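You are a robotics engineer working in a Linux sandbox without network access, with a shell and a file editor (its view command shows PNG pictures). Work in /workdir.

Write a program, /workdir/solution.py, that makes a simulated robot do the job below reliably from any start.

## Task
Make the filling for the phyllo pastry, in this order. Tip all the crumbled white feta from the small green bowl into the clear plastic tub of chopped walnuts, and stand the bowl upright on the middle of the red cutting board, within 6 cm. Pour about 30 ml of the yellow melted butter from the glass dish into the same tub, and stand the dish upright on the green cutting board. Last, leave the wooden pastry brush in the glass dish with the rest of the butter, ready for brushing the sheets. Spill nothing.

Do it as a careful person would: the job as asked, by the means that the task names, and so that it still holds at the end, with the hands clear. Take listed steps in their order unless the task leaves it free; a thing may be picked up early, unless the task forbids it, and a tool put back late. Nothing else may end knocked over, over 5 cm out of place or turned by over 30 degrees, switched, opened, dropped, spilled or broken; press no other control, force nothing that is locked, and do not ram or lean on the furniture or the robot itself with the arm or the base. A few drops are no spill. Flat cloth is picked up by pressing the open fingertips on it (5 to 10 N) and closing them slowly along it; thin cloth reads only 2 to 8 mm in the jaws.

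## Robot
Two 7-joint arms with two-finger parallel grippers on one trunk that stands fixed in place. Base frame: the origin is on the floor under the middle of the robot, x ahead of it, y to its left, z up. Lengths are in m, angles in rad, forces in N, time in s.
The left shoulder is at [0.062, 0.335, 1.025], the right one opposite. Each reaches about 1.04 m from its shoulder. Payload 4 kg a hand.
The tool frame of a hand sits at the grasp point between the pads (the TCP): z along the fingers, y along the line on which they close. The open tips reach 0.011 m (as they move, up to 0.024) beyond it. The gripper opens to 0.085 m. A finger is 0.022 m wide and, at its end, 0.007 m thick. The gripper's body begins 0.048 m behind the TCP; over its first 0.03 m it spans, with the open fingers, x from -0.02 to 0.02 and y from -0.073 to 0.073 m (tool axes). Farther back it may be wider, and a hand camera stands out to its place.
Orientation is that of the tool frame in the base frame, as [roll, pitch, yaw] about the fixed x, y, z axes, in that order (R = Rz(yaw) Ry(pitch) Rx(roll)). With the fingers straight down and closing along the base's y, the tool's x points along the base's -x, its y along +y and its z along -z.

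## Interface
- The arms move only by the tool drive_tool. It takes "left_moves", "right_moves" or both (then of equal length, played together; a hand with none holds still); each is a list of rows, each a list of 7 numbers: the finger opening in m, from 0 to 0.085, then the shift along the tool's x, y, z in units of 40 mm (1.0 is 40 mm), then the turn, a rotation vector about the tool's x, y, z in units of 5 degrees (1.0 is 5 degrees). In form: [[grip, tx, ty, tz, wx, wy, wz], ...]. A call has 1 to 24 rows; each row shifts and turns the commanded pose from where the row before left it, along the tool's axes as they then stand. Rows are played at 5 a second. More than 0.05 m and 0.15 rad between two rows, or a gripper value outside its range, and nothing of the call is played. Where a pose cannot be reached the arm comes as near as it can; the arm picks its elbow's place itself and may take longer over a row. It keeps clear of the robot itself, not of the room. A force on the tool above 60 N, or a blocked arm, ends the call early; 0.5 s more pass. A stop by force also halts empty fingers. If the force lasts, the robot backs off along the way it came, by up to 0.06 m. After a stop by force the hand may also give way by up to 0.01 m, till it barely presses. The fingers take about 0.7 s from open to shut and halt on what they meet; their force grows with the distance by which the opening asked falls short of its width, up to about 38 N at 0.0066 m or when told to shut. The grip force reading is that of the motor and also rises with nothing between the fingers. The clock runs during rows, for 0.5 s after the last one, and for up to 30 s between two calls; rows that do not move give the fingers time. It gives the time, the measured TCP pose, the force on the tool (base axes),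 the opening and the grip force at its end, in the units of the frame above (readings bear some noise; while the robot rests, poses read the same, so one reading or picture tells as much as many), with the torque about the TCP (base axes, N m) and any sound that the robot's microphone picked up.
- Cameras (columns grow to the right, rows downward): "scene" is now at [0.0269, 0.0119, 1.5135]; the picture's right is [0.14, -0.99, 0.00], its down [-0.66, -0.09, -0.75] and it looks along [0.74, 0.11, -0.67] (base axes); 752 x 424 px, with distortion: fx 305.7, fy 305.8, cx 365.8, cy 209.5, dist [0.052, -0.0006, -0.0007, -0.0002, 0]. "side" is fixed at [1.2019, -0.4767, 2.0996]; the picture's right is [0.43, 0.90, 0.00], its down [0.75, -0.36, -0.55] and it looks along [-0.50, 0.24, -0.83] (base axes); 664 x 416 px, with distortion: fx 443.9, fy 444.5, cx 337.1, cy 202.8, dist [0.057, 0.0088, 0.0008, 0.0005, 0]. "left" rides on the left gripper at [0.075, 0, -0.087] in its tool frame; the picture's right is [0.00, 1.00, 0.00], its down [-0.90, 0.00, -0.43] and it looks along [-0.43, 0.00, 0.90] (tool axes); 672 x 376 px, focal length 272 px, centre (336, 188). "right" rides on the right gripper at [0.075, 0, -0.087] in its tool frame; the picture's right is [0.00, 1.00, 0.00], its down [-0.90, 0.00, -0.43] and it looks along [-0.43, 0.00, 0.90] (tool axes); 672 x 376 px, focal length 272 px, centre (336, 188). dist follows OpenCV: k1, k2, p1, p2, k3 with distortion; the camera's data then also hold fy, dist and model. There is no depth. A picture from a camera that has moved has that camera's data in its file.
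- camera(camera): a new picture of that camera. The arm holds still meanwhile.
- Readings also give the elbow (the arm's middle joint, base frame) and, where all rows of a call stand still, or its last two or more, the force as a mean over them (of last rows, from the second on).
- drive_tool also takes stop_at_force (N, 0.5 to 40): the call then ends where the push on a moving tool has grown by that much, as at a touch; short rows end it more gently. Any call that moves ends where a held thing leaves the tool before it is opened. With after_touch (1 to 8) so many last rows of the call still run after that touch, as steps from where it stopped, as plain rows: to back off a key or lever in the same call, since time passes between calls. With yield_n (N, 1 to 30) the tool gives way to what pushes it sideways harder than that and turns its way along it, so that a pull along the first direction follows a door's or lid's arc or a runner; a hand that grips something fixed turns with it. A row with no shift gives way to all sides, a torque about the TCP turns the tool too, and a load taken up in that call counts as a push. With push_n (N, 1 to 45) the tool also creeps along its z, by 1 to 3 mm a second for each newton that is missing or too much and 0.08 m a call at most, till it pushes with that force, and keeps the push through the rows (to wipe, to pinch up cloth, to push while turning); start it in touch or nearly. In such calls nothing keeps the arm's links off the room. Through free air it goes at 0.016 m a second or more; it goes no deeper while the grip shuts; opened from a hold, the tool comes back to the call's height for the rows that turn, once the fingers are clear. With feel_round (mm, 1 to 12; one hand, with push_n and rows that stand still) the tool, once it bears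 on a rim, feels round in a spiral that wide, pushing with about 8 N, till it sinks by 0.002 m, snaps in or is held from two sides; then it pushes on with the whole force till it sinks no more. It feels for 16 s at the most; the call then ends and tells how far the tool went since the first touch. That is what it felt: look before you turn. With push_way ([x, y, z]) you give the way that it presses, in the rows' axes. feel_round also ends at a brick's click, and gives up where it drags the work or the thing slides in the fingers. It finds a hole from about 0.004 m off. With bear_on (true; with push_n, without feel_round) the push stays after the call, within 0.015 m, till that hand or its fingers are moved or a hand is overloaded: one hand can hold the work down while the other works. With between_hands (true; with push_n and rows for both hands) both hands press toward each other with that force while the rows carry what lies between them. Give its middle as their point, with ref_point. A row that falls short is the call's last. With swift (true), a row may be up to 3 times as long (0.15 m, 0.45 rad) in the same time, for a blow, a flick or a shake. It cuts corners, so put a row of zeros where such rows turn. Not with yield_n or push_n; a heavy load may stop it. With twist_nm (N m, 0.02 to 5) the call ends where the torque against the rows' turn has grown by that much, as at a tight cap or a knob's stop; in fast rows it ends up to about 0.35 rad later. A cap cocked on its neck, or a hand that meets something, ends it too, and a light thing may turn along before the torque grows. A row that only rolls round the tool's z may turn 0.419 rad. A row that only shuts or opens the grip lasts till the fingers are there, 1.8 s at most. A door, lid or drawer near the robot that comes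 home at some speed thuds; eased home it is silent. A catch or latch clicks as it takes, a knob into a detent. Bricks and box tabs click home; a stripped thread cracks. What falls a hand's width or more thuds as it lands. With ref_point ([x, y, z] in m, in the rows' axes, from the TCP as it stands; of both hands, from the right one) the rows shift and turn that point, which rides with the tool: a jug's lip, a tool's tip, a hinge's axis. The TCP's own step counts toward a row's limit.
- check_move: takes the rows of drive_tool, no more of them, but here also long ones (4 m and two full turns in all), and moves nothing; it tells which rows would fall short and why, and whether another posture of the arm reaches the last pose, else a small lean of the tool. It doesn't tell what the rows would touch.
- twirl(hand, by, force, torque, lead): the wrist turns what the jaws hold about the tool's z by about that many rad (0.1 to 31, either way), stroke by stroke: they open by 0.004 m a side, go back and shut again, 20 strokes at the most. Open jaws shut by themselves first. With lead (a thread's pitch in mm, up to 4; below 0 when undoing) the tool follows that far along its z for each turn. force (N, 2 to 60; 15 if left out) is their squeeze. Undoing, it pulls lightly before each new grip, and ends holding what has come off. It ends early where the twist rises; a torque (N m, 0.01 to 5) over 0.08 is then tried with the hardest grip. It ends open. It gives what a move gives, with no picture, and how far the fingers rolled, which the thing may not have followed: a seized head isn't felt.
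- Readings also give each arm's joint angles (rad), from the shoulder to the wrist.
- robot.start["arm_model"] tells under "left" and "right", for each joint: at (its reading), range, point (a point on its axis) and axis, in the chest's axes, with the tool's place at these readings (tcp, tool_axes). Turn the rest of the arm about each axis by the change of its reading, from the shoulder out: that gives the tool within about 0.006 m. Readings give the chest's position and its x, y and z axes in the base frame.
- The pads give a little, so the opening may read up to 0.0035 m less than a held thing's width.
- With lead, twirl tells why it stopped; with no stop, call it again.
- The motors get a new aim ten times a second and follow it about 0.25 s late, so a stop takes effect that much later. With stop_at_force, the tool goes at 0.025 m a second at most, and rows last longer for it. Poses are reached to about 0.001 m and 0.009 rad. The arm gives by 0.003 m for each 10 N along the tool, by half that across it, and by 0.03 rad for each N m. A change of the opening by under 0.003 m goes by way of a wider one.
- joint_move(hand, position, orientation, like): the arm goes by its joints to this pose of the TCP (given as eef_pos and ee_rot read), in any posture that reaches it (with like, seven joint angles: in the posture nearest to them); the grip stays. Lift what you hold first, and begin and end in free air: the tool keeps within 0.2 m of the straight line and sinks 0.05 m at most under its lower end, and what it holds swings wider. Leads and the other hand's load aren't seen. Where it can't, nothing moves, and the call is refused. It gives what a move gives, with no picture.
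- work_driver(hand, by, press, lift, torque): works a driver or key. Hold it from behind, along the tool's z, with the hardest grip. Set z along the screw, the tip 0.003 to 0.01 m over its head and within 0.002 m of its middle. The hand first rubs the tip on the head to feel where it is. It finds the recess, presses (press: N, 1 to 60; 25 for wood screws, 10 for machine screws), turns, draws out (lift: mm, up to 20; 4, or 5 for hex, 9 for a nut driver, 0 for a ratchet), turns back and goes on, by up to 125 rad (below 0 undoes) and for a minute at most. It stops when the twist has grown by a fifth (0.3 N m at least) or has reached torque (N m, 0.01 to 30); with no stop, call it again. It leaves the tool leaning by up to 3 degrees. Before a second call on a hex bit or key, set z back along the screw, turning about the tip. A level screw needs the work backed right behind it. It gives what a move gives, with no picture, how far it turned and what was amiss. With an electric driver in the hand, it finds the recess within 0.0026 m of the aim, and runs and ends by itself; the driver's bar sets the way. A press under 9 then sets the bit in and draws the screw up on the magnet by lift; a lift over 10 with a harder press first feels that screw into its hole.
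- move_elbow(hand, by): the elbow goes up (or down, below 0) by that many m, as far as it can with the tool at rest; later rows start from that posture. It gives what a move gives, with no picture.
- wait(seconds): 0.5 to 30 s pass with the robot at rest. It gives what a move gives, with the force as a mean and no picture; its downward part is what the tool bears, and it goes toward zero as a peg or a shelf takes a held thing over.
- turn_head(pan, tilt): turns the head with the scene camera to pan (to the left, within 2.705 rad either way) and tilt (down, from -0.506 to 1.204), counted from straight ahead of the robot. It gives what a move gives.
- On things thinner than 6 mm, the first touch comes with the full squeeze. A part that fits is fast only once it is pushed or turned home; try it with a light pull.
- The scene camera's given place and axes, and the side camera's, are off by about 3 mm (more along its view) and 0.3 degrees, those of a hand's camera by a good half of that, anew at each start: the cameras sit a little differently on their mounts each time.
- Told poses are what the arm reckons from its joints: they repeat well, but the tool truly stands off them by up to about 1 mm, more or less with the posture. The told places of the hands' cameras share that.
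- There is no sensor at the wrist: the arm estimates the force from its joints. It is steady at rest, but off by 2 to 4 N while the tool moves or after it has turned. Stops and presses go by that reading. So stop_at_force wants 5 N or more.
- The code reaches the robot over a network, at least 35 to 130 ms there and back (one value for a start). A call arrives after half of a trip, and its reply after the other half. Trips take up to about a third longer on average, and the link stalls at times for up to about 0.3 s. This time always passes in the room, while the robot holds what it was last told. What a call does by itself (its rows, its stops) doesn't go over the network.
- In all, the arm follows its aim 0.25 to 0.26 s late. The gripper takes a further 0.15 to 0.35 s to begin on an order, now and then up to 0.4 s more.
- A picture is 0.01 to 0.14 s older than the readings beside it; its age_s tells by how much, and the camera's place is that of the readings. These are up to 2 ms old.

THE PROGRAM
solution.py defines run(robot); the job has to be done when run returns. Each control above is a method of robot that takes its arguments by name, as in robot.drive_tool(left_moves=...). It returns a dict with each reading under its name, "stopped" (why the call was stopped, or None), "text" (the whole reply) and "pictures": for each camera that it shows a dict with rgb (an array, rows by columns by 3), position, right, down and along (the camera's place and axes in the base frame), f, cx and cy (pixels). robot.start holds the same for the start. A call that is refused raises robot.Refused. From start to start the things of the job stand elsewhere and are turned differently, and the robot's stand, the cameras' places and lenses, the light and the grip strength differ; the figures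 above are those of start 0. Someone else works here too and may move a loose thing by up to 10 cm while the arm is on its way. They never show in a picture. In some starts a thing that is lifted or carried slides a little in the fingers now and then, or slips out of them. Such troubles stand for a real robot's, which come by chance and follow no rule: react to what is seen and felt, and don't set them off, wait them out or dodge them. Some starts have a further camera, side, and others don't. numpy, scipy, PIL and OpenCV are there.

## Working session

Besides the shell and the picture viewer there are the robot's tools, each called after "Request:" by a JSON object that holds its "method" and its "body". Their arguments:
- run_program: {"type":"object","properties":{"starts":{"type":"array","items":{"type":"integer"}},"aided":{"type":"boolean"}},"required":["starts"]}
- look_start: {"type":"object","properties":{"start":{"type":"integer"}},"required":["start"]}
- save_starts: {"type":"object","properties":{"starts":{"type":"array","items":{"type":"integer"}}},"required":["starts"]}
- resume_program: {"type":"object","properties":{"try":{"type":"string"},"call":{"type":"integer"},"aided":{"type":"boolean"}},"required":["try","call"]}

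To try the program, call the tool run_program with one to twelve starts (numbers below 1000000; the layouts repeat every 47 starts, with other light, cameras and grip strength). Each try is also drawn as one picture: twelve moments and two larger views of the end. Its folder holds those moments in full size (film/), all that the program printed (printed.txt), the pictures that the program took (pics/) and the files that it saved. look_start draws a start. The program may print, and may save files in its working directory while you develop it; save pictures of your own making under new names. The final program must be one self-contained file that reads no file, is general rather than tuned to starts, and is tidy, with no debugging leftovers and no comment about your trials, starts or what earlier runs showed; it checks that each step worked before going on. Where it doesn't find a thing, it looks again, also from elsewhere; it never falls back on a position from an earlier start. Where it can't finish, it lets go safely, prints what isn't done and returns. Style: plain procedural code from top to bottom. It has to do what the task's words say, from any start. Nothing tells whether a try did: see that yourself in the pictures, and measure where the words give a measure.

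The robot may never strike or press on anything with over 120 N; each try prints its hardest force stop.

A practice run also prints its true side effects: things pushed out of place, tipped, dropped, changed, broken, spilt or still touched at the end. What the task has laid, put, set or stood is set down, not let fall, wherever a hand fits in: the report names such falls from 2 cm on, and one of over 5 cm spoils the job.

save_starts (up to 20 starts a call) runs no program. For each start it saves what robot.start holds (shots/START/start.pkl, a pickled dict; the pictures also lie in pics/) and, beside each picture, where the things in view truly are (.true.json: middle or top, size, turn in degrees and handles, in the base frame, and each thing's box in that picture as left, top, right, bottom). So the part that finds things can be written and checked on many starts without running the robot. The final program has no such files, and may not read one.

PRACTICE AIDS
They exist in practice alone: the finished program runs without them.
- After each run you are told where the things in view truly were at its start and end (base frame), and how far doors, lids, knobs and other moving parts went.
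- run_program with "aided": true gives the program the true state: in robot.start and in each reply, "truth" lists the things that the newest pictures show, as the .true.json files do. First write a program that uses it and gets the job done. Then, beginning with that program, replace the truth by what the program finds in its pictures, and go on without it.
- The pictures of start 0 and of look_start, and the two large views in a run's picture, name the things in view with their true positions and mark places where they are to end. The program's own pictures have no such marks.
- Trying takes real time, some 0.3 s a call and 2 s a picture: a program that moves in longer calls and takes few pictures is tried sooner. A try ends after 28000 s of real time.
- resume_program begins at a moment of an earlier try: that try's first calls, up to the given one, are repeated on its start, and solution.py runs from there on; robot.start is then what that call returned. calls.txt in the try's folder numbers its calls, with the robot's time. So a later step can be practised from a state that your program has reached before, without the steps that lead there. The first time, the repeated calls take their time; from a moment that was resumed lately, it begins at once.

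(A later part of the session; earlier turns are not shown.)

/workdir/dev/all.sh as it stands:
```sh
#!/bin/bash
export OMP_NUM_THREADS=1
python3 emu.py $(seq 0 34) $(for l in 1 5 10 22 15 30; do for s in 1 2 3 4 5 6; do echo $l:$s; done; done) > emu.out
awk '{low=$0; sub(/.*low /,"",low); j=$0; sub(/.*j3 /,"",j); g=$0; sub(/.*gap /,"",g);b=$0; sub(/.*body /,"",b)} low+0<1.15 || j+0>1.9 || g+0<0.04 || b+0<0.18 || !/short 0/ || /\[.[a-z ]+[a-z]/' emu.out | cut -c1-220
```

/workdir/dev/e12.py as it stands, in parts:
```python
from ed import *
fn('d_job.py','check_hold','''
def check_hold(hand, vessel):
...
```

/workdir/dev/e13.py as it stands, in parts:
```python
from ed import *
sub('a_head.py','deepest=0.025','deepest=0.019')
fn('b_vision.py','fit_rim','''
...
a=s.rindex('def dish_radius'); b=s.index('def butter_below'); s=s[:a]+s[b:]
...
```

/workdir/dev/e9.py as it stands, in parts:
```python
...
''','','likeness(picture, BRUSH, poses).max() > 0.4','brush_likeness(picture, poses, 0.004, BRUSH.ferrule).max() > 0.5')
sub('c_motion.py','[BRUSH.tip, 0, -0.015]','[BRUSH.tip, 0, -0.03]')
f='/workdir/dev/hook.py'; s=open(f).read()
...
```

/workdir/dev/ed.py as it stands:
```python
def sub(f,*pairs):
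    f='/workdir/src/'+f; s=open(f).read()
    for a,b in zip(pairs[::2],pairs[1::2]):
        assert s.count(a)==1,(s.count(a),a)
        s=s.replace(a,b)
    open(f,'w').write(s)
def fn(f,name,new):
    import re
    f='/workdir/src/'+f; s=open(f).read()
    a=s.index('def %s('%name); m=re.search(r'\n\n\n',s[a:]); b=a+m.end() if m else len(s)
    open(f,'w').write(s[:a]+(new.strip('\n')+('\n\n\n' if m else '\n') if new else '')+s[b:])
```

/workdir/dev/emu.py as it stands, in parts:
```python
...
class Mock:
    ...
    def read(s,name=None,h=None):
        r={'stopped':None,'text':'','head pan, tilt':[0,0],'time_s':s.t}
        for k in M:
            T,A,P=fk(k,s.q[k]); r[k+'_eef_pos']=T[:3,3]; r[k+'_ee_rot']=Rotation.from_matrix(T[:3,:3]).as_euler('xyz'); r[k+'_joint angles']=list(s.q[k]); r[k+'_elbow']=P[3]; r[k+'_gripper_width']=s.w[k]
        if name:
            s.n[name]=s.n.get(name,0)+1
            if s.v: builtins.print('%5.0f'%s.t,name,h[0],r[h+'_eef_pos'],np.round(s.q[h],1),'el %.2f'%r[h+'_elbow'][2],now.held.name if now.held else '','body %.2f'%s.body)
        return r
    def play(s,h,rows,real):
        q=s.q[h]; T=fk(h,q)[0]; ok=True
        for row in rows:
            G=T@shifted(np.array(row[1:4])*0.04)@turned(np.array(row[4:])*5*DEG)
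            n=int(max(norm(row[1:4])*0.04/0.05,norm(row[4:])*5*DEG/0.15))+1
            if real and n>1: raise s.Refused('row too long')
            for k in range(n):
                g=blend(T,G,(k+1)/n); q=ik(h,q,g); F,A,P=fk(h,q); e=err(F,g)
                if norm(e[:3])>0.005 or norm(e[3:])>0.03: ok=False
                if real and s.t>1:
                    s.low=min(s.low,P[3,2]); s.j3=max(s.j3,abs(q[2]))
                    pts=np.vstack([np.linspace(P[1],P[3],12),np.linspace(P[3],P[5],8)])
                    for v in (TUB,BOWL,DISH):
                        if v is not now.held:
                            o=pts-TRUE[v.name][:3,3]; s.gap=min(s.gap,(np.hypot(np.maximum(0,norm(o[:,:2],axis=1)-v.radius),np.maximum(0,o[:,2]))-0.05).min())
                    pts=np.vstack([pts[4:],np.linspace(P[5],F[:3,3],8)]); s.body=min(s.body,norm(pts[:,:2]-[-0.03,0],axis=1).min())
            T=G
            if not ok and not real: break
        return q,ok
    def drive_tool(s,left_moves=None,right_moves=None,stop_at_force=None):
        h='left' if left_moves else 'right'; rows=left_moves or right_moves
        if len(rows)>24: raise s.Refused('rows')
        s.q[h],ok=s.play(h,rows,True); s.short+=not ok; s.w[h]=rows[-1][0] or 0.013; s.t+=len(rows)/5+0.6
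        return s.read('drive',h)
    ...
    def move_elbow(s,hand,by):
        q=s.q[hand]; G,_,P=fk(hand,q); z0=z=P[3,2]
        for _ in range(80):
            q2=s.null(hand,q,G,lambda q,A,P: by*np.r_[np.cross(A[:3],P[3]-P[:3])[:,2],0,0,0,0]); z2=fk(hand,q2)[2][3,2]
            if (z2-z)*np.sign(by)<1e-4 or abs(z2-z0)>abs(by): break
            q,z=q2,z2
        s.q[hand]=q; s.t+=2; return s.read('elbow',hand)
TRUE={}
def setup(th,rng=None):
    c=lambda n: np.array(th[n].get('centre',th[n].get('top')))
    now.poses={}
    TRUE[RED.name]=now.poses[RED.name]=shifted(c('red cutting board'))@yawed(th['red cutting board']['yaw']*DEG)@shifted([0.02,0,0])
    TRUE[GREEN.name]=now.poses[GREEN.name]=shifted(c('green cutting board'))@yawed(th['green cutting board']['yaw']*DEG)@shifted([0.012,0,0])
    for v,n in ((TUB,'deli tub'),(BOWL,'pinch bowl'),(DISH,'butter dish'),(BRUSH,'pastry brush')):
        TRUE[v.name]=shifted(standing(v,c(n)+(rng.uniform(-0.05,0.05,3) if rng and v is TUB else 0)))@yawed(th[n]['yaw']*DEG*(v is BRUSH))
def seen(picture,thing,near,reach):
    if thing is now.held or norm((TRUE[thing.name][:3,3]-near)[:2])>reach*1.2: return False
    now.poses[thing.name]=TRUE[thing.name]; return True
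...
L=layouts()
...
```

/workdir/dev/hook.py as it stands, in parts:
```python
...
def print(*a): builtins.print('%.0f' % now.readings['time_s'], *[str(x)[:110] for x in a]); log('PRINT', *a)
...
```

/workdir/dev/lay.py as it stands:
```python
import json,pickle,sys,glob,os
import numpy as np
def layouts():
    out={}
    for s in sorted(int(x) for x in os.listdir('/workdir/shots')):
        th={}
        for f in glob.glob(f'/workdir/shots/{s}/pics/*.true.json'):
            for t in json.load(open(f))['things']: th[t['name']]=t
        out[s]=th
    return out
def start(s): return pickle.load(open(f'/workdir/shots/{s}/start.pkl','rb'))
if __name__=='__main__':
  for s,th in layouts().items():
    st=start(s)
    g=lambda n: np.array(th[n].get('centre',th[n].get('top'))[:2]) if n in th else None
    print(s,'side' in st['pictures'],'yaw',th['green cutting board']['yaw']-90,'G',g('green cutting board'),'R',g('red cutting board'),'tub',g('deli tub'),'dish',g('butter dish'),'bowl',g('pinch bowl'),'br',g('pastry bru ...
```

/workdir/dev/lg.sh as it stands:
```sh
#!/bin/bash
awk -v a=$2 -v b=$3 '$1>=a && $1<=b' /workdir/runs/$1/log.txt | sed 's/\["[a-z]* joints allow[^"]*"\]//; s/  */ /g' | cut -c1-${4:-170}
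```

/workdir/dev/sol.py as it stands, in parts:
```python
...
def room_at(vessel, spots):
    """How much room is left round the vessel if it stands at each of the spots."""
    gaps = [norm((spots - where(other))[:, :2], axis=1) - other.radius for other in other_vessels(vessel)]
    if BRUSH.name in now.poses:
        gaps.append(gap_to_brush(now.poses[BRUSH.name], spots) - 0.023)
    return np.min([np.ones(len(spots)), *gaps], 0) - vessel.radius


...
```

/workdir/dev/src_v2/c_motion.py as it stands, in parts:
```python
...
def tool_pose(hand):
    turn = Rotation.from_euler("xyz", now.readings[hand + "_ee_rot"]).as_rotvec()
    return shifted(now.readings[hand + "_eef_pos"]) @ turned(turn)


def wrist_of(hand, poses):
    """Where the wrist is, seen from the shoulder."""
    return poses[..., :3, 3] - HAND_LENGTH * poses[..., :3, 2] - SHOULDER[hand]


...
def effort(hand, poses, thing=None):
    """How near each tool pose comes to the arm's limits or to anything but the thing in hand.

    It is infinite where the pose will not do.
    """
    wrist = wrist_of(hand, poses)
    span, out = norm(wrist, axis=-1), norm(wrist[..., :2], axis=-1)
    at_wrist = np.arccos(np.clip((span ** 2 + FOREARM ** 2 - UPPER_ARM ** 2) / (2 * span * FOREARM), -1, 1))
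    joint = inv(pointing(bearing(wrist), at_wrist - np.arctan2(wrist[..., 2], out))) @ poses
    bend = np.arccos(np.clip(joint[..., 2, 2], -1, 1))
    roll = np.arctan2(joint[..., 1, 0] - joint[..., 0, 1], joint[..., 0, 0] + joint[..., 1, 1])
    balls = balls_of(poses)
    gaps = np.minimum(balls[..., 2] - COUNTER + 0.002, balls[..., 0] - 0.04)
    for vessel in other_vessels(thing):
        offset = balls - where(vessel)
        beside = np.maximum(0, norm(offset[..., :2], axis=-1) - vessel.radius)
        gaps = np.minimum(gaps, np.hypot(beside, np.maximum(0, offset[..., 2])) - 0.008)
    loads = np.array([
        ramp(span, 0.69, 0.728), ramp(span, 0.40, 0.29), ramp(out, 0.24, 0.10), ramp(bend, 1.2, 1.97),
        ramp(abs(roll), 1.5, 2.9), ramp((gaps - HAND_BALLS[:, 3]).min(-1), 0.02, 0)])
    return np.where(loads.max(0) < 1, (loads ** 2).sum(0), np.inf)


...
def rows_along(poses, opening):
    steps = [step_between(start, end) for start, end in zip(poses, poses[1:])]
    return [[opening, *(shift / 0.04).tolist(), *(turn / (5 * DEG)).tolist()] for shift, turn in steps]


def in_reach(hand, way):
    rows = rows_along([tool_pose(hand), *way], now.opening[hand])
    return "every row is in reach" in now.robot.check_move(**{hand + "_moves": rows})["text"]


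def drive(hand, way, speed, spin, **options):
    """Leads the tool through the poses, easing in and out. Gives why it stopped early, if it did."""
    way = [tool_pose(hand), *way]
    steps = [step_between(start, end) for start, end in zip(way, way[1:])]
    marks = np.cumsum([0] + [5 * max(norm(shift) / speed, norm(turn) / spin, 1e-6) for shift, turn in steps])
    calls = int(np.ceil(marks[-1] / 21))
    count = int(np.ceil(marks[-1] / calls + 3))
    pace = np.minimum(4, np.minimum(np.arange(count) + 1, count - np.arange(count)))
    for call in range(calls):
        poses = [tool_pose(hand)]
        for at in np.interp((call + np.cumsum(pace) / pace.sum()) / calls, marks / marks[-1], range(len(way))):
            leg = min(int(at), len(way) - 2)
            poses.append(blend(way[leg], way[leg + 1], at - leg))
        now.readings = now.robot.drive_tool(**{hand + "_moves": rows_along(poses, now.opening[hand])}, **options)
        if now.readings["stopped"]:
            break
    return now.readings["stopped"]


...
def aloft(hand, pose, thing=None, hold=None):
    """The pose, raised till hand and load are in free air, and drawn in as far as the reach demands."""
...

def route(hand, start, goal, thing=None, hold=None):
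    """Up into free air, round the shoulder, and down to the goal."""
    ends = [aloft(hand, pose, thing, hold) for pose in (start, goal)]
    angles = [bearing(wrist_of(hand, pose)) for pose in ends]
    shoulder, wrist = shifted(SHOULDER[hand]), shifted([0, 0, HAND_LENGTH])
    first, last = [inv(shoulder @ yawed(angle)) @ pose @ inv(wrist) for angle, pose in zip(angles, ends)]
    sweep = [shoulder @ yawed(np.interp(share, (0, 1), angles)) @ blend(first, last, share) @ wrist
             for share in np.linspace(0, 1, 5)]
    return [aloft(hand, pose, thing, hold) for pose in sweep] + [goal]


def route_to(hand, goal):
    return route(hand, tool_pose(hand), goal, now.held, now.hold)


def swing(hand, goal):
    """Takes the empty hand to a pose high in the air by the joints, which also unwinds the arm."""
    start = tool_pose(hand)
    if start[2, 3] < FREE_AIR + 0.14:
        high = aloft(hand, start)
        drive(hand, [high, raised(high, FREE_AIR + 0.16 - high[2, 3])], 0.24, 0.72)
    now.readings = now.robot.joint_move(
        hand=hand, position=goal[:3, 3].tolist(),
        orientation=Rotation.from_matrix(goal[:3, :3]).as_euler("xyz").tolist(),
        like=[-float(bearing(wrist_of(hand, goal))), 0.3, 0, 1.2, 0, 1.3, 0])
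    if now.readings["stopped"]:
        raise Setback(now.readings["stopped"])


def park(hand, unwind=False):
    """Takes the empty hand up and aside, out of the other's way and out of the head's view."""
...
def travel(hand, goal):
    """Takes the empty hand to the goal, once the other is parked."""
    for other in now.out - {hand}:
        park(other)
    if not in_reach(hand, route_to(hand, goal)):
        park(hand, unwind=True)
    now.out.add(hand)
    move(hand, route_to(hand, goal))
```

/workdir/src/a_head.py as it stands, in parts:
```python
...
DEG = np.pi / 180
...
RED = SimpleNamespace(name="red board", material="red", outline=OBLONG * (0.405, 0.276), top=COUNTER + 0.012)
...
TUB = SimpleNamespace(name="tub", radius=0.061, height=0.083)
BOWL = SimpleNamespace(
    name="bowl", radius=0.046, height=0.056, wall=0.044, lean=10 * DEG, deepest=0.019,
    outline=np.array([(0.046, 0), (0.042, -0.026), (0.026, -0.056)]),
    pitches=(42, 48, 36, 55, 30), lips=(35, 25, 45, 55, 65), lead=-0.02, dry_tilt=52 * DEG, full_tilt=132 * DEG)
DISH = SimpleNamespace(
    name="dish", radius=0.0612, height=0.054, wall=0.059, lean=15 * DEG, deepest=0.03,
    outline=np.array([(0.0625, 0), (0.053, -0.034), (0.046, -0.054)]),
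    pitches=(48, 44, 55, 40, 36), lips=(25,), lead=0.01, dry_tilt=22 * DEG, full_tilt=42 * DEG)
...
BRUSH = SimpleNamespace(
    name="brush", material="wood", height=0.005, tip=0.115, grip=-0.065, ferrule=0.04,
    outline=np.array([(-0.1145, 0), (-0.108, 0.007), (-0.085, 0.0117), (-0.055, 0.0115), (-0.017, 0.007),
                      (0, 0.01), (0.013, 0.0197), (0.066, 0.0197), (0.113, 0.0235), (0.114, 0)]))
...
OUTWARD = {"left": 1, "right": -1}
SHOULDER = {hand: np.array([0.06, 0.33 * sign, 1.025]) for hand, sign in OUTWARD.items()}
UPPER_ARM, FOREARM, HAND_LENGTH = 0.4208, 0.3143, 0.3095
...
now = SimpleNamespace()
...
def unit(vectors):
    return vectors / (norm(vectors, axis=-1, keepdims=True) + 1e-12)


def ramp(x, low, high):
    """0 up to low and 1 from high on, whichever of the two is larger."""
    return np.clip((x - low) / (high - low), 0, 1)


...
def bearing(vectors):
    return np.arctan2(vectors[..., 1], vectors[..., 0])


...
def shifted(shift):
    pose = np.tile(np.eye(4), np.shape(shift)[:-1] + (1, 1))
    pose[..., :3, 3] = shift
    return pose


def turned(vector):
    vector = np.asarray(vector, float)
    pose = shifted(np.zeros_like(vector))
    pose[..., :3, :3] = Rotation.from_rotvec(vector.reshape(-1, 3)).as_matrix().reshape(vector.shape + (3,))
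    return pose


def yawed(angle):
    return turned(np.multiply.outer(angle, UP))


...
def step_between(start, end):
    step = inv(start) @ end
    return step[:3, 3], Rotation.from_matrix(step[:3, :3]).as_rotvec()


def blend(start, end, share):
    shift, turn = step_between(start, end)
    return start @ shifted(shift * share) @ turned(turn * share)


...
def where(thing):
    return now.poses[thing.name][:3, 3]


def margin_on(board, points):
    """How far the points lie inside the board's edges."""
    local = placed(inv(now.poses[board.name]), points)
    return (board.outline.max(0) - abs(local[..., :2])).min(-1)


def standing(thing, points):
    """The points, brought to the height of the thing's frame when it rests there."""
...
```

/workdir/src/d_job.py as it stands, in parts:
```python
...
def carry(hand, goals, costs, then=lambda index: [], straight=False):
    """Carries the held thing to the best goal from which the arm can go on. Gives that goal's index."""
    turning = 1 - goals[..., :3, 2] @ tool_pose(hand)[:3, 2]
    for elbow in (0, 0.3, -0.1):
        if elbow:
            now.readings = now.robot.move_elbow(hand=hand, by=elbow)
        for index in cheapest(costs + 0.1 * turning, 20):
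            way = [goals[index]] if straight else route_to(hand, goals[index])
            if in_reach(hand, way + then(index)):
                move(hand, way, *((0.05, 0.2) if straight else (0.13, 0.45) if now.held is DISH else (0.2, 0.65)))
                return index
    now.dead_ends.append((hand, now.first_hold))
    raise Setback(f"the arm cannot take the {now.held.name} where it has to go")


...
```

```bash
cd /workdir/dev; export OMP_NUM_THREADS=1; cp -r ../src src_v3; python3 - <<'E'
from ed import *
sub('c_motion.py',
'''    roll = np.arctan2(joint[..., 1, 0] - joint[..., 0, 1], joint[..., 0, 0] + joint[..., 1, 1])
''','''    roll = np.arctan2(joint[..., 1, 0] - joint[..., 0, 1], joint[..., 0, 0] + joint[..., 1, 1]) + joint[..., 1, 2]
''',
'ramp(abs(roll), 1.5, 2.9)','ramp(abs(roll), 1.7, 2.85)',
'''    """How near each tool pose comes to the arm's limits or to anything but the thing in hand.
''','''    """How near each tool pose comes to the limits of the arm, with its elbow up, or to anything but the thing in hand.
''',
'like=[-float(bearing(wrist_of(hand, goal))),','like=[-OUTWARD[hand] * float(bearing(wrist_of(hand, goal))),',
'''    if not in_reach(hand, route_to(hand, goal)):
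        park(hand, unwind=True)''','''    if drift_of(hand) > 1.2 or not in_reach(hand, route_to(hand, goal)):
        park(hand, unwind=True)''',
'''def drive(''','''def drift_of(hand):
    """How far the upper arm has twisted. The arm lets its elbow wander off as it works."""
    return abs(now.readings[hand + "_joint angles"][2])


def drive(''',
'''        now.readings = now.robot.drive_tool(**{hand + "_moves": rows_along(poses, now.opening[hand])}, **options)
        if now.readings["stopped"]:
            break
    return now.readings["stopped"]
''','''        drift = drift_of(hand)
        now.readings = now.robot.drive_tool(**{hand + "_moves": rows_along(poses, now.opening[hand])}, **options)
        if now.readings["stopped"] or norm(step_between(poses[-1], tool_pose(hand))[0]) > 0.03:
            break
        if drift_of(hand) > max(0.6, drift + 0.1):
            now.readings = now.robot.move_elbow(hand=hand, by=0.3)
    return now.readings["stopped"]
''',
'''    calls = int(np.ceil(marks[-1] / 21))
''','''    calls = int(np.ceil(max(marks[-1] / 21, sum(norm(turn) for _, turn in steps) / 1.5)))
''')
sub('a_head.py','''def blend(start, end, share):
    shift, turn = step_between(start, end)
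    return start @ shifted(shift * share) @ turned(turn * share)''','''def blend(start, end, share, long_way=False):
    shift, turn = step_between(start, end)
    return start @ shifted(shift * share) @ turned((turn - 2 * np.pi * long_way * unit(turn)) * share)''')
fn('c_motion.py','route','''
def route(hand, start, goal, thing=None, hold=None):
    """Up into free air, round the shoulder, and down to the goal. The wrist turns the way that it can."""
    ends = [aloft(hand, pose, thing, hold) for pose in (start, goal)]
    angles = [bearing(wrist_of(hand, pose)) for pose in ends]
    shoulder, wrist = shifted(SHOULDER[hand]), shifted([0, 0, HAND_LENGTH])
    first, last = [inv(shoulder @ yawed(angle)) @ pose @ inv(wrist) for angle, pose in zip(angles, ends)]
    sweeps = [[shoulder @ yawed(np.interp(share, (0, 1), angles)) @ blend(first, last, share, long_way) @ wrist
               for share in np.linspace(0, 1, 12)] for long_way in (False, True)]
    sweeps = np.array([[aloft(hand, pose, thing, hold) for pose in sweep] for sweep in sweeps])
    return [*sweeps[np.isinf(effort(hand, sweeps, thing)).sum(1).argmin()], goal]
''')
sub('d_job.py','''            if in_reach(hand, way + then(index)):''','''            if np.isfinite(effort(hand, np.array(way[-11:]), now.held)).all() and in_reach(hand, way + then(index)):''')
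E
./build.sh; ./all.sh
```

```text
    0 tub [0.6  0.05] t 217 low 1.18 j3 1.9 gap 0.06 body 0.12 short 0 joint 2 elbow 8 chk 0 
    2 tub [0.55 0.16] t 206 low 1.19 j3 2.2 gap 0.11 body 0.08 short 0 joint 3 elbow 12 chk 4 
    3 tub [0.45 0.2 ] t 184 low 1.26 j3 0.9 gap 0.17 body 0.08 short 0 joint 2 elbow 7 chk 0 
    4 tub [0.5  0.05] t 190 low 1.22 j3 1.0 gap 0.16 body 0.15 short 0 joint 2 elbow 9 chk 0 
    5 tub [0.43 0.38] t 195 low 1.17 j3 1.5 gap 0.10 body 0.13 short 0 joint 2 elbow 6 chk 0 
    6 tub [0.5  0.05] t 190 low 1.28 j3 0.9 gap 0.18 body 0.14 short 0 joint 2 elbow 9 chk 0 
    7 tub [0.46 0.13] t 168 low 1.20 j3 1.1 gap 0.11 body 0.08 short 0 joint 2 elbow 8 chk 0 
    8 tub [0.54 0.11] t 204 low 1.19 j3 2.1 gap 0.11 body 0.12 short 0 joint 3 elbow 10 chk 4 
    9 tub [0.55 0.05] t 197 low 1.18 j3 1.9 gap 0.13 body 0.11 short 0 joint 2 elbow 8 chk 0 
   10 tub [0.35 0.38] t 199 low 1.23 j3 1.2 gap 0.10 body 0.15 short 0 joint 2 elbow 6 chk 0 
   11 tub [0.51 0.12] t 193 low 1.21 j3 1.8 gap 0.13 body 0.12 short 0 joint 2 elbow 9 chk 0 
   12 tub [0.55 0.1 ] t 189 low 1.26 j3 1.4 gap 0.15 body 0.13 short 0 joint 2 elbow 6 chk 0 
   13 tub [0.51 0.08] t 196 low 1.24 j3 1.8 gap 0.15 body 0.12 short 0 joint 2 elbow 11 chk 0 
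   14 tub [0.51 0.13] t 209 low 1.19 j3 2.0 gap 0.11 body 0.12 short 0 joint 2 elbow 7 chk 0 
   16 tub [0.45 0.26] t 205 low 1.20 j3 1.1 gap 0.10 body 0.08 short 0 joint 2 elbow 9 chk 0 
   17 tub [0.54 0.27] t 186 low 1.20 j3 1.2 gap 0.15 body 0.12 short 0 joint 2 elbow 8 chk 0 
   18 tub [0.5  0.05] t 188 low 1.26 j3 0.9 gap 0.16 body 0.15 short 0 joint 2 elbow 9 chk 0 
   19 tub [0.55 0.05] t 197 low 1.18 j3 1.9 gap 0.10 body 0.15 short 0 joint 2 elbow 8 chk 0 
   20 tub [0.52 0.05] t 215 low 1.18 j3 2.1 gap 0.14 body 0.14 short 0 joint 2 elbow 8 chk 0 
   21 tub [0.47 0.08] t 206 low 1.21 j3 2.8 gap 0.15 body 0.14 short 2 joint 4 elbow 7 chk 2 
   22 tub [0.39 0.34] t 205 low 1.20 j3 3.1 gap 0.08 body 0.08 short 0 joint 2 elbow 9 chk 0 
   23 tub [0.45 0.18] t 212 low 1.20 j3 1.9 gap 0.13 body 0.08 short 0 joint 2 elbow 10 chk 0 
   24 tub [0.6  0.05] t 176 low 1.19 j3 1.6 gap 0.13 body 0.13 short 0 joint 2 elbow 3 chk 0 
   25 tub [0.6  0.05] t 183 low 1.28 j3 1.7 gap 0.14 body 0.15 short 0 joint 2 elbow 5 chk 0 
   26 tub [0.45 0.17] t 184 low 1.25 j3 1.2 gap 0.16 body 0.06 short 0 joint 2 elbow 6 chk 0 
   27 tub [0.6  0.05] t 216 low 1.19 j3 1.9 gap 0.13 body 0.13 short 0 joint 2 elbow 7 chk 0 
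   28 tub [0.46 0.18] t 200 low 1.18 j3 1.5 gap 0.09 body 0.06 short 0 joint 2 elbow 7 chk 0 
   29 tub [0.5  0.15] t 217 low 1.17 j3 1.7 gap 0.11 body 0.12 short 0 joint 2 elbow 6 chk 0 
   31 tub [0.6 0.1] t 183 low 1.21 j3 1.4 gap 0.13 body 0.08 short 0 joint 2 elbow 7 chk 0 
   32 tub [0.5  0.11] t 192 low 1.19 j3 1.5 gap 0.11 body 0.12 short 0 joint 2 elbow 9 chk 0 
   33 tub [0.55 0.  ] t 218 low 1.18 j3 1.5 gap 0.11 body 0.08 short 0 joint 2 elbow 11 chk 0 
   34 tub [0.5  0.27] t 215 low 1.15 j3 1.8 gap 0.08 body 0.11 short 0 joint 2 elbow 7 chk 0 
  1:1 tub [0.37 0.45] t 205 low 1.31 j3 1.6 gap 0.14 body 0.17 short 0 joint 2 elbow 9 chk 0 
  1:2 tub [0.29 0.48] t 195 low 1.31 j3 3.1 gap 0.12 body 0.17 short 1 joint 2 elbow 4 chk 0 
  1:3 tub [0.31 0.44] t 208 low 1.34 j3 1.4 gap 0.11 body 0.17 short 0 joint 3 elbow 4 chk 0 
  1:5 tub [0.34 0.52] t 193 low 1.33 j3 3.1 gap 0.15 body 0.21 short 1 joint 2 elbow 4 chk 0 
  1:6 tub [0.37 0.42] t 217 low 1.20 j3 2.2 gap 0.14 body 0.14 short 1 joint 4 elbow 7 chk 0 
  5:1 tub [0.48 0.4 ] t 196 low 1.17 j3 1.4 gap 0.12 body 0.13 short 0 joint 2 elbow 6 chk 0 
  5:2 tub [0.4  0.37] t 217 low 1.17 j3 2.8 gap 0.09 body 0.12 short 0 joint 3 elbow 10 chk 0 
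  5:3 tub [0.42 0.36] t 197 low 1.17 j3 1.8 gap 0.08 body 0.13 short 0 joint 2 elbow 5 chk 0 
  5:4 tub [0.38 0.34] t 201 low 1.17 j3 1.8 gap 0.07 body 0.07 short 0 joint 2 elbow 6 chk 0 
  5:5 tub [0.47 0.4 ] t 196 low 1.17 j3 1.8 gap 0.10 body 0.13 short 0 joint 2 elbow 5 chk 0 
  5:6 tub [0.41 0.37] t 197 low 1.17 j3 1.8 gap 0.09 body 0.13 short 0 joint 2 elbow 6 chk 0 
 10:1 tub [0.36 0.33] t 198 low 1.23 j3 1.2 gap 0.09 body 0.15 short 0 joint 2 elbow 6 chk 0 
 10:2 tub [0.34 0.37] t 204 low 1.23 j3 1.2 gap 0.07 body 0.15 short 0 joint 2 elbow 7 chk 0 
 10:3 tub [0.32 0.36] t 203 low 1.23 j3 1.3 gap 0.07 body 0.14 short 0 joint 2 elbow 8 chk 0 
 10:4 tub [0.3  0.35] t 221 low 1.22 j3 2.7 gap 0.05 body 0.09 short 0 joint 3 elbow 9 chk 0 
 10:5 tub [0.31 0.43] t 223 low 0.92 j3 3.1 gap 0.07 body 0.13 short 0 joint 3 elbow 10 chk 0 
 10:6 tub [0.33 0.39] t 204 low 1.23 j3 1.2 gap 0.07 body 0.15 short 0 joint 2 elbow 7 chk 0 
 22:1 tub [0.41 0.31] t 194 low 1.21 j3 1.3 gap 0.13 body 0.05 short 0 joint 2 elbow 7 chk 0 
 22:3 tub [0.37 0.34] t 203 low 1.20 j3 1.5 gap 0.07 body 0.11 short 0 joint 2 elbow 8 chk 0 
 15:1 tub [ 0.42 -0.23] t 204 low 1.17 j3 1.1 gap 0.10 body 0.16 short 0 joint 2 elbow 6 chk 0 
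 30:2 tub [ 0.43 -0.24] t 205 low 1.26 j3 1.0 gap 0.14 body 0.14 short 0 joint 2 elbow 6 chk 0 
 30:3 tub [ 0.43 -0.21] t 202 low 1.17 j3 1.2 gap 0.10 body 0.14 short 0 joint 2 elbow 4 chk 0 
 30:5 tub [ 0.43 -0.2 ] t 207 low 1.26 j3 1.0 gap 0.14 body 0.17 short 0 joint 2 elbow 6 chk 0 
```

```bash
cd /workdir/dev; export OMP_NUM_THREADS=1; sed -i 's/ || b+0<0.18//' all.sh; cat > fl.sh <<'E'
#!/bin/bash
OMP_NUM_THREADS=1 python3 emu.py -v $1 | sed 's/  */ /g; s/\[ /[/g; s/body.*//' | awk '{s=$0; sub(/^[^[]*\[[^[]*\[/,"",s); split(s,a," "); j=a[3]<0?-a[3]:a[3]; if (j>1.6&&!n){print b; print l; n=1} if(n&&n++<='${2:-5}')print; b=l; l=$0}'; echo
E
chmod +x fl.sh; for a in 21 22 1:2 1:6 10:5 2 9; do ./fl.sh $a; done
```

```text
 110 drive l [0.87 -0.02 1.01] [0.4 1. -0.2 0.6 0.4 0.8 -0.7] el 1.24 dish 
 113 drive l [0.84 -0.01 1.09] [0.4 0.9 -0.2 0.6 0.3 0.9 -0.7] el 1.30 dish 
 118 drive l [0.36 0.13 1.13] [-1.5 0.4 -2. 2. -0.3 0.9 0.8] el 1.41 dish 
 120 elbow l [0.36 0.13 1.13] [-2.4 0.1 -2.3 2. -0.7 1.2 1.3] el 1.44 dish 
 123 drive l [0.54 0.16 1.09] [-2.6 -0.4 -2.2 1.6 -1.1 1.5 1.5] el 1.41 dish 
 126 drive l [0.54 0.16 1.13] [-2.3 -0.2 -2.1 1.6 -0.7 1.1 1.3] el 1.43 dish 
 129 drive l [0.53 0.15 1.14] [-2. -0.2 -2.1 1.6 -0.4 1. 1.1] el 1.44 dish 

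 75 drive l [0.41 0.41 1.13] [-0.7 -0.2 -0.4 1.9 -0.1 1. 1.3] el 1.43 bowl 
 79 drive l [0.41 0.36 1.12] [-1.2 -0.5 -1.4 2. 0.5 1. 0.6] el 1.40 bowl 
 81 elbow l [0.41 0.36 1.12] [-1.4 -0.1 -2. 2. 0.9 1.3 0.1] el 1.44 bowl 
 86 drive l [0.41 0.31 1.1 ] [-1.6 -0.8 -2.1 2.1 1. 1.2 0.1] el 1.32 bowl 
 88 elbow l [0.41 0.31 1.1 ] [-2.2 -0.6 -3.1 2.1 1.2 1.7 -0.2] el 1.38 bowl 
 92 drive l [0.41 0.39 1.14] [-2.5 0.2 -2.8 1.9 0.7 1.1 0.5] el 1.44 bowl 
 96 drive l [0.41 0.45 1.12] [-1.9 0.6 -1.5 1.7 -0.2 1.2 1.2] el 1.37 bowl 


 0 joint l [0.36 0.66 1.25] [-0.8 0. -0. 1.3 -0. 1.4 0. ] el 1.45 
 2 drive r [0.37 -0.34 1.2 ] [1.3 0.3 1.9 1.4 -0.3 1.9 -2.7] el 1.42 
 8 joint r [0.36 -0.66 1.25] [-0.8 0. -0. 1.3 -0. 1.4 0. ] el 1.45 
 11 drive l [0.64 0.32 1.08] [-0.3 0.3 -0.4 1.6 0.2 0.6 -0.2] el 1.43 
 14 drive l [0.66 0.25 1.03] [0.2 0.7 -0. 0.9 0.3 1.5 -1.4] el 1.35 
 16 drive l [0.66 0.25 0.98] [0.2 0.7 -0. 1.1 0.3 1.3 -1.4] el 1.34 


 0 joint l [0.36 0.66 1.25] [-0.8 0. -0. 1.3 -0. 1.4 0. ] el 1.45 
 2 drive r [0.37 -0.34 1.2 ] [1.3 0.3 1.9 1.4 -0.3 1.9 -2.7] el 1.42 
 8 joint r [0.36 -0.66 1.25] [-0.8 0. -0. 1.3 -0. 1.4 0. ] el 1.45 
 11 drive l [0.64 0.32 1.08] [-0.3 0.3 -0.4 1.6 0.2 0.6 -0.2] el 1.43 
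 14 drive l [0.64 0.24 1.07] [-0.3 0.6 -0.7 1.2 0.3 1.2 0.8] el 1.38 
 16 elbow l [0.64 0.24 1.07] [0.1 0.5 -0. 1.2 -0.2 1.2 1.1] el 1.40 

 54 drive l [0.89 -0.02 1.02] [0.5 1. 0.4 0.6 -0.3 0.7 -0.3] el 1.24 bowl 
 57 drive l [0.86 -0. 1.11] [0.6 0.9 0.4 0.7 -0.3 0.8 -0.3] el 1.30 bowl 
 61 drive l [0.34 0.29 1.11] [2.4 0.6 2.1 2.1 0.3 1.1 -1.5] el 1.37 bowl 
 63 elbow l [0.34 0.29 1.11] [3.1 0.2 2.3 2.1 0.7 1.3 -2.1] el 1.44 bowl 
 66 drive l [0.61 0.4 1.11] [2.2 -0.1 2.4 1.9 -0.5 0.4 0.5] el 1.44 bowl 
 68 elbow l [0.61 0.4 1.11] [2.2 -0.1 2.4 1.9 -0.5 0.4 0.5] el 1.44 bowl 
 71 drive l [0.31 0.53 1.1 ] [1.2 -0.3 2.5 1.8 -0.6 1.6 1.9] el 1.43 bowl 

 123 drive l [0.91 -0.04 1.01] [0.3 1.1 0. 0.5 -0.3 0.7 0.7] el 1.21 dish 
 126 drive l [0.88 -0.02 1.09] [0.4 0.9 0. 0.6 -0.3 0.7 0.7] el 1.27 dish 
 132 drive l [0.42 0.21 1.11] [2.3 0.6 2. 2.1 0.3 0.8 -0.8] el 1.37 dish 
 134 elbow l [0.42 0.21 1.11] [2.9 0.1 2. 2.1 1. 1.2 -1.5] el 1.44 dish 
 136 drive l [0.5 0.07 1.09] [3. -0.3 2. 2. 1.3 1. -1.4] el 1.43 dish 
 139 drive l [0.5 0.07 1.12] [2.4 -0.2 1.6 1.8 0.7 0.7 -0.9] el 1.44 dish 
 142 drive l [0.51 0.08 1.14] [2.3 -0.3 1.4 1.8 0.6 0.8 -0.9] el 1.42 dish 

 186 drive l [0.8 0.4 1.07] [-0.2 0.6 0.1 1.5 -1.3 0.5 1.6] el 1.38 brush 
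 189 drive l [0.77 0.41 1.13] [-0.2 0.4 0.2 1.5 -1.2 0.6 1.4] el 1.40 
 191 drive l [0.61 0.32 1.17] [1.3 1. 1.9 1.6 -0.5 0.8 -0.5] el 1.26 
 193 elbow l [0.61 0.32 1.17] [0.6 0.3 0.2 1.6 1.1 1.2 -1.8] el 1.42 
 197 drive l [0.36 0.66 1.25] [-0.4 0. 0.5 1.3 -0. 1.4 0. ] el 1.45 
 9 tub [0.55 0.05] t 197 low 1.18 j3 1.9 gap 0.13 
```

```bash
cd /workdir/dev; export OMP_NUM_THREADS=1; sed -i 's/if real and s.t>1:/if real and s.t>8:/' emu.py; sed -i 's/if (j>1.6&&!n)/if (j>1.6\&\&!n\&\&$1>8)/' fl.sh; python3 - <<'E'
from ed import *
sub('c_motion.py',
'if drift_of(hand) > max(0.6, drift + 0.1):','if max(0.4, drift + 0.1) < drift_of(hand) < 1.3:',
'sum(norm(turn) for _, turn in steps) / 1.5','sum(2.3 * norm(shift) + 0.8 * norm(turn) for shift, turn in steps)')
E
./build.sh; ./all.sh; awk '{for(i=1;i<NF;i++){if($i=="t")t+=$(i+1); if($i=="elbow")e+=$(i+1)}} END{print t/NR,e/NR}' emu.out
```

```text
   20 tub [0.52 0.05] t 254 low 1.20 j3 2.1 gap 0.14 body 0.13 short 0 joint 2 elbow 12 chk 0 
   29 tub [0.5  0.15] t 262 low 1.17 j3 2.0 gap 0.11 body 0.12 short 0 joint 2 elbow 13 chk 0 
  1:6 tub [0.37 0.42] t 240 low 1.32 j3 2.0 gap 0.15 body 0.22 short 0 joint 3 elbow 7 chk 0 
  5:2 tub [0.4  0.37] t 254 low 1.17 j3 2.0 gap 0.09 body 0.11 short 0 joint 3 elbow 13 chk 0 
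  5:3 tub [0.42 0.36] t 252 low 1.17 j3 2.0 gap 0.08 body 0.13 short 0 joint 3 elbow 12 chk 0 
  5:4 tub [0.38 0.34] t 243 low 1.17 j3 2.1 gap 0.07 body 0.07 short 0 joint 3 elbow 8 chk 0 
  5:5 tub [0.47 0.4 ] t 247 low 1.17 j3 2.0 gap 0.10 body 0.13 short 0 joint 3 elbow 10 chk 0 
  5:6 tub [0.41 0.37] t 240 low 1.17 j3 2.0 gap 0.09 body 0.13 short 0 joint 3 elbow 8 chk 0 
 10:4 tub [0.3  0.35] t 262 low 1.23 j3 2.0 gap 0.06 body 0.18 short 0 joint 3 elbow 14 chk 0 
239.521 12.4507
```

```bash
cd /workdir/dev; export OMP_NUM_THREADS=1; python3 - <<'E'
s=open('emu.py').read()
s=s.replace("def seen(","""    if rng and WIDE:
        base=dict(TRUE)
        for _ in range(200):
            for v in (TUB,BOWL,DISH,BRUSH):
                TRUE[v.name]=shifted(standing(v,base[v.name][:3,3]+rng.uniform(-1,1,3)*(0.01 if v is TUB else 0.07 if v is BRUSH else 0.04)))@yawed(rng.uniform(0,7)*(v is BRUSH))
            now.poses=dict(TRUE)
            if all(room_at(v,where(v)[None])[0]>0.02 and abs(margin_on(RED,where(v)))>0.05 for v in (TUB,BOWL,DISH)): break
        else: TRUE.update(base)
import os; WIDE=os.environ.get('WIDE')
def seen(""")
open('emu.py','w').write(s)
E
sed -e 's/^python3 emu.py.*/WIDE=1 python3 emu.py $(for l in $(seq 0 34) 1 1 15; do for s in 1 2 3 4; do echo $l:$((s+${1:-10})); done; done) > emu.out/' -e 's/j+0>1.9/j+0>2.5/' all.sh > wide.sh; chmod +x wide.sh; time ./wide.sh
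```

```text
10:11 tub [0.32 0.38] t 253 low 1.19 j3 2.7 gap 0.07 body 0.09 short 0 joint 3 elbow 12 chk 0 
23:12 tub [0.45 0.23] t 273 low 1.21 j3 1.4 gap 0.13 body 0.07 short 1 joint 2 elbow 16 chk 0 
25:12 tub [0.6  0.04] t  24 low 1.44 j3 0.5 gap 0.36 body 0.35 short 0 joint 2 elbow 2 chk 0 ['no hand can take the brush from where it ', 'no hand can take the brush from where it ', 'no hand can take the brush from whe
29:14 tub [0.54 0.17] t 276 low 1.14 j3 2.3 gap 0.05 body 0.08 short 0 joint 3 elbow 13 chk 0 
34:11 tub [0.49 0.25] t 247 low 1.13 j3 1.2 gap 0.05 body 0.12 short 0 joint 2 elbow 14 chk 0 
real	2m52.217s
user	5m38.299s
sys	0m1.815s
```

```bash
cd /workdir/dev; export OMP_NUM_THREADS=1; WIDE=1 python3 - <<'E'
from emu import *
setup(L[25],np.random.default_rng(12+2500))
for k,v in TRUE.items(): builtins.print(k,v[:3,3],bearing(v[:3,0])/DEG)
E
sed -i "s/'body %.2f'%s.body)/'body %.2f'%s.body,'short',s.short)/" emu.py;  WIDE=1 python3 emu.py -v 23:12 | grep -B6 -m2 "short 1"
```

```text
red board [ 0.63 -0.22  0.95] 82.0
green board [0.75 0.43 0.96] 89.99999999999999
tub [0.6  0.04 1.02] 0.0
bowl [ 0.93 -0.12  1.  ] 0.0
dish [0.9  0.07 0.99] 0.0
brush [ 0.57 -0.09  0.96] -166.0831030483678
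  259 drive l [0.72 0.33 1.12] [-0.4  0.6  0.1  1.6 -1.5  1.2  2.1] el 1.38  body 0.07 short 0
  261 drive l [0.8  0.28 1.14] [ 0.   0.5  0.2  1.6 -1.9  0.4  1.9] el 1.40  body 0.07 short 0
  263 drive l [0.74 0.27 1.15] [ 0.9  0.5  0.9  1.7 -2.5 -0.2  2. ] el 1.40  body 0.07 short 0
  265 elbow l [0.74 0.27 1.15] [ 0.4  0.3  0.2  1.7 -1.8 -0.4  1.4] el 1.42  body 0.07 short 0
  267 drive l [0.57 0.28 1.17] [ 0.7  0.3  0.1  1.7 -2.  -1.2  1.3] el 1.43  body 0.07 short 0
  269 drive l [0.55 0.52 1.2 ] [ 0.2  0.1  0.3  1.5 -2.5 -1.   2.3] el 1.44  body 0.07 short 0
  272 drive l [0.36 0.65 1.25] [ 0.6 -0.1  1.4  1.3 -3.1 -1.4  3.1] el 1.45  body 0.07 short 1
23:12 tub [0.45 0.23] t 273 low 1.21 j3 1.4 gap 0.13 body 0.07 short 1 joint 2 elbow 16 chk 0 
```

```bash
cd /workdir/dev; grep -H PRINT ../runs/024_start{69,55}/log.txt | cut -c1-150; ./lg.sh 024_start55 0 600 190 | grep -B5 -A1 "brush slipped" | head -40
```

```text
../runs/024_start69/log.txt:  37.0 PRINT Setback: the brush slipped out of the fingers
../runs/024_start69/log.txt:  52.5 PRINT Setback: the brush slipped out of the fingers
../runs/024_start69/log.txt:  64.8 PRINT Setback: the brush slipped out of the fingers
../runs/024_start69/log.txt: 268.9 PRINT Setback: the arm cannot take the brush where it has to go
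../runs/024_start69/log.txt: 301.1 PRINT Setback: the arm cannot take the brush where it has to go
../runs/024_start69/log.txt: 334.3 PRINT Setback: the arm cannot take the brush where it has to go
../runs/024_start69/log.txt: 359.0 PRINT Setback: the brush slipped out of the fingers
../runs/024_start69/log.txt: 372.2 PRINT Setback: the brush slipped out of the fingers
../runs/024_start69/log.txt: 394.6 PRINT Setback: the arm cannot take the brush where it has to go
../runs/024_start69/log.txt: 411.5 PRINT Not done: leave the brush in the dish.
../runs/024_start55/log.txt:  36.7 PRINT Setback: the brush slipped out of the fingers
../runs/024_start55/log.txt: 230.2 PRINT Setback: the brush slipped out of the fingers
 28.2 SEE 4 recognise brush True [ 0.74 -0.245 0.957] err 1.8
 28.2 drive r [0.7491, -0.1895, 0.9782] [-0.3 1. -0.6 0.8 -0.3 1.3 1.5] el 1.24 F 1 w 0.0397 0.1 
 30.8 drive r [0.7491, -0.1895, 0.9781] [-0.3 1. -0.6 0.8 -0.3 1.3 1.5] el 1.24 F 1 w 0.0208 27.0 
 32.1 drive r [0.749, -0.1883, 1.0275] [-0.3 1. -0.6 0.7 -0.3 1.4 1.4] el 1.25 F 2 w 0.0208 26.5 IN brush [-55. 0. -26.] tilt 0 
 34.3 drive r [0.805, -0.1057, 1.0969] [-0.1 0.8 -0.4 0.8 -0.2 1. 0.8] el 1.32 F 2 w 0.0 21.6 IN brush [-178. -16. 20.] tilt 0 stopped in row 10 (right hand): the held thing left the tool; t
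 36.7 PRINT Setback: the brush slipped out of the fingers
 36.7 drive r [0.8053, -0.1059, 1.0957] [-0.1 0.8 -0.4 0.8 -0.2 0.9 0.8] el 1.32 F 2 w 0.04 0.1 
--
 221.2 drive l [0.743, -0.096, 1.0296] [ 0.5 1. -0.3 0.5 0.4 1.2 -0.3] el 1.27 F 1 w 0.0408 0.0 
 223.9 SEE 36 recognise brush True [ 0.688 -0.075 0.957] err 1.4
 223.9 drive l [0.7428, -0.0962, 0.9791] [ 0.5 1. -0.3 0.7 0.4 1. -0.4] el 1.27 F 1 w 0.0403 0.0 
 226.5 drive l [0.7428, -0.0963, 0.9794] [ 0.5 1. -0.3 0.7 0.4 1. -0.4] el 1.27 F 1 w 0.0211 26.8 
 227.9 drive l [0.7427, -0.0968, 1.0265] [ 0.5 1. -0.3 0.6 0.4 1.1 -0.3] el 1.27 F 1 w 0.0 18.3 IN brush [-86. -1. 30.] tilt 0 stopped in row 8 (left hand): the held thing left the tool; the
 230.2 PRINT Setback: the brush slipped out of the fingers
 230.2 drive l [0.7427, -0.0964, 1.0275] [ 0.5 1. -0.3 0.6 0.4 1.1 -0.3] el 1.27 F 1 w 0.04 0.0 
```

```bash
cd /workdir/dev; ./lg.sh 024_start69 0 600 200 | grep -B4 "brush slipped" | sed 's/\] \[[^]]*\]/]/'; grep -c "brush slipped" ../runs/0[12]*/log.txt | grep -v ":0"; grep -l "IN brush" ../runs/0[12]*/log.txt | wc -l
```

```text
 31.2 SEE 4 recognise brush True [ 0.578 -0.004 0.957] err 1.4
 31.2 drive r [0.6404, -0.0032, 0.9792] el 1.33 F 3 w 0.04 0.1 
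 33.6 drive r [0.6404, -0.0033, 0.9795] el 1.33 F 2 w 0.0212 22.9 
 35.0 drive r [0.6404, -0.0043, 1.0229] el 1.33 F 2 w 0.0 18.3 IN brush [-78. -1. 47.] tilt 0 stopped in row 8 (right hand): the held thing left the tool; the commande
 37.0 PRINT Setback: the brush slipped out of the fingers
--
 43.8 drive r [0.6399, -0.0026, 0.9795] el 1.33 F 2 w 0.04 0.1 
 46.2 drive r [0.6399, -0.0024, 0.9796] el 1.33 F 2 w 0.0212 22.6 
 47.4 drive r [0.6395, -0.0021, 1.0294] el 1.33 F 3 w 0.0212 22.9 IN brush [-67. 1. 5.] tilt 0 
 49.5 drive r [0.6068, 0.0997, 1.0185] el 1.30 F 2 w 0.0 18.7 IN brush [-118. 18. 32.] tilt 0 stopped in row 10 (right hand): the held thing left the tool; the command
 52.5 PRINT Setback: the brush slipped out of the fingers
--
 59.1 SEE 8 recognise brush True [0.506 0.068 0.957] err 1.5
 59.1 drive r [0.568, 0.0745, 0.9783] el 1.34 F 2 w 0.04 0.0 
 61.5 drive r [0.568, 0.0745, 0.9786] el 1.34 F 2 w 0.0212 22.7 
 62.6 drive r [0.568, 0.0749, 1.0292] el 1.34 F 2 w 0.0 17.9 IN brush [-74. -2. 55.] tilt 0 
 64.8 PRINT Setback: the brush slipped out of the fingers
--
 356.6 check left hand would fall short: row 5, 6 (row 5: joint 1 at its end (1 is at the shoulder); short by 0.068 m and 0.07 rad; another posture of the arm reaches the last pose)
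 356.6 check left hand would fall short: row 5, 6 (row 5: joint 1 at its end (1 is at the shoulder); short by 0.012 m and 0.017 rad; another posture of the arm reaches the last pose)
 356.6 check left hand would fall short: row 5, 6 (row 5: joint 1 at its end (1 is at the shoulder); short by 0.138 m and 0.087 rad; another posture of the arm reaches the last pose)
 356.6 drive l [0.6115, 0.2218, 1.1038] el 1.27 F 2 w 0.0 18.2 IN brush [-168. 104. 107.] tilt 0 stopped in row 9 (left hand): the held thing left the tool; the comma
 359.0 PRINT Setback: the brush slipped out of the fingers
--
 366.5 SEE 51 recognise brush True [0.533 0.071 0.957] err 1.9
 366.5 drive l [0.5943, 0.0823, 0.9793] el 1.21 F 1 w 0.04 0.1 
 368.9 drive l [0.5942, 0.0825, 0.9793] el 1.21 F 1 w 0.0212 23.1 
 370.0 drive l [0.5938, 0.0819, 1.0295] el 1.24 F 2 w 0.0 18.6 IN brush [-72. 2. 56.] tilt 0 
 372.2 PRINT Setback: the brush slipped out of the fingers
../runs/017_start4/log.txt:1
../runs/020_start13/log.txt:1
../runs/020_start21/log.txt:1
../runs/024_start55/log.txt:2
../runs/024_start69/log.txt:5
54
```

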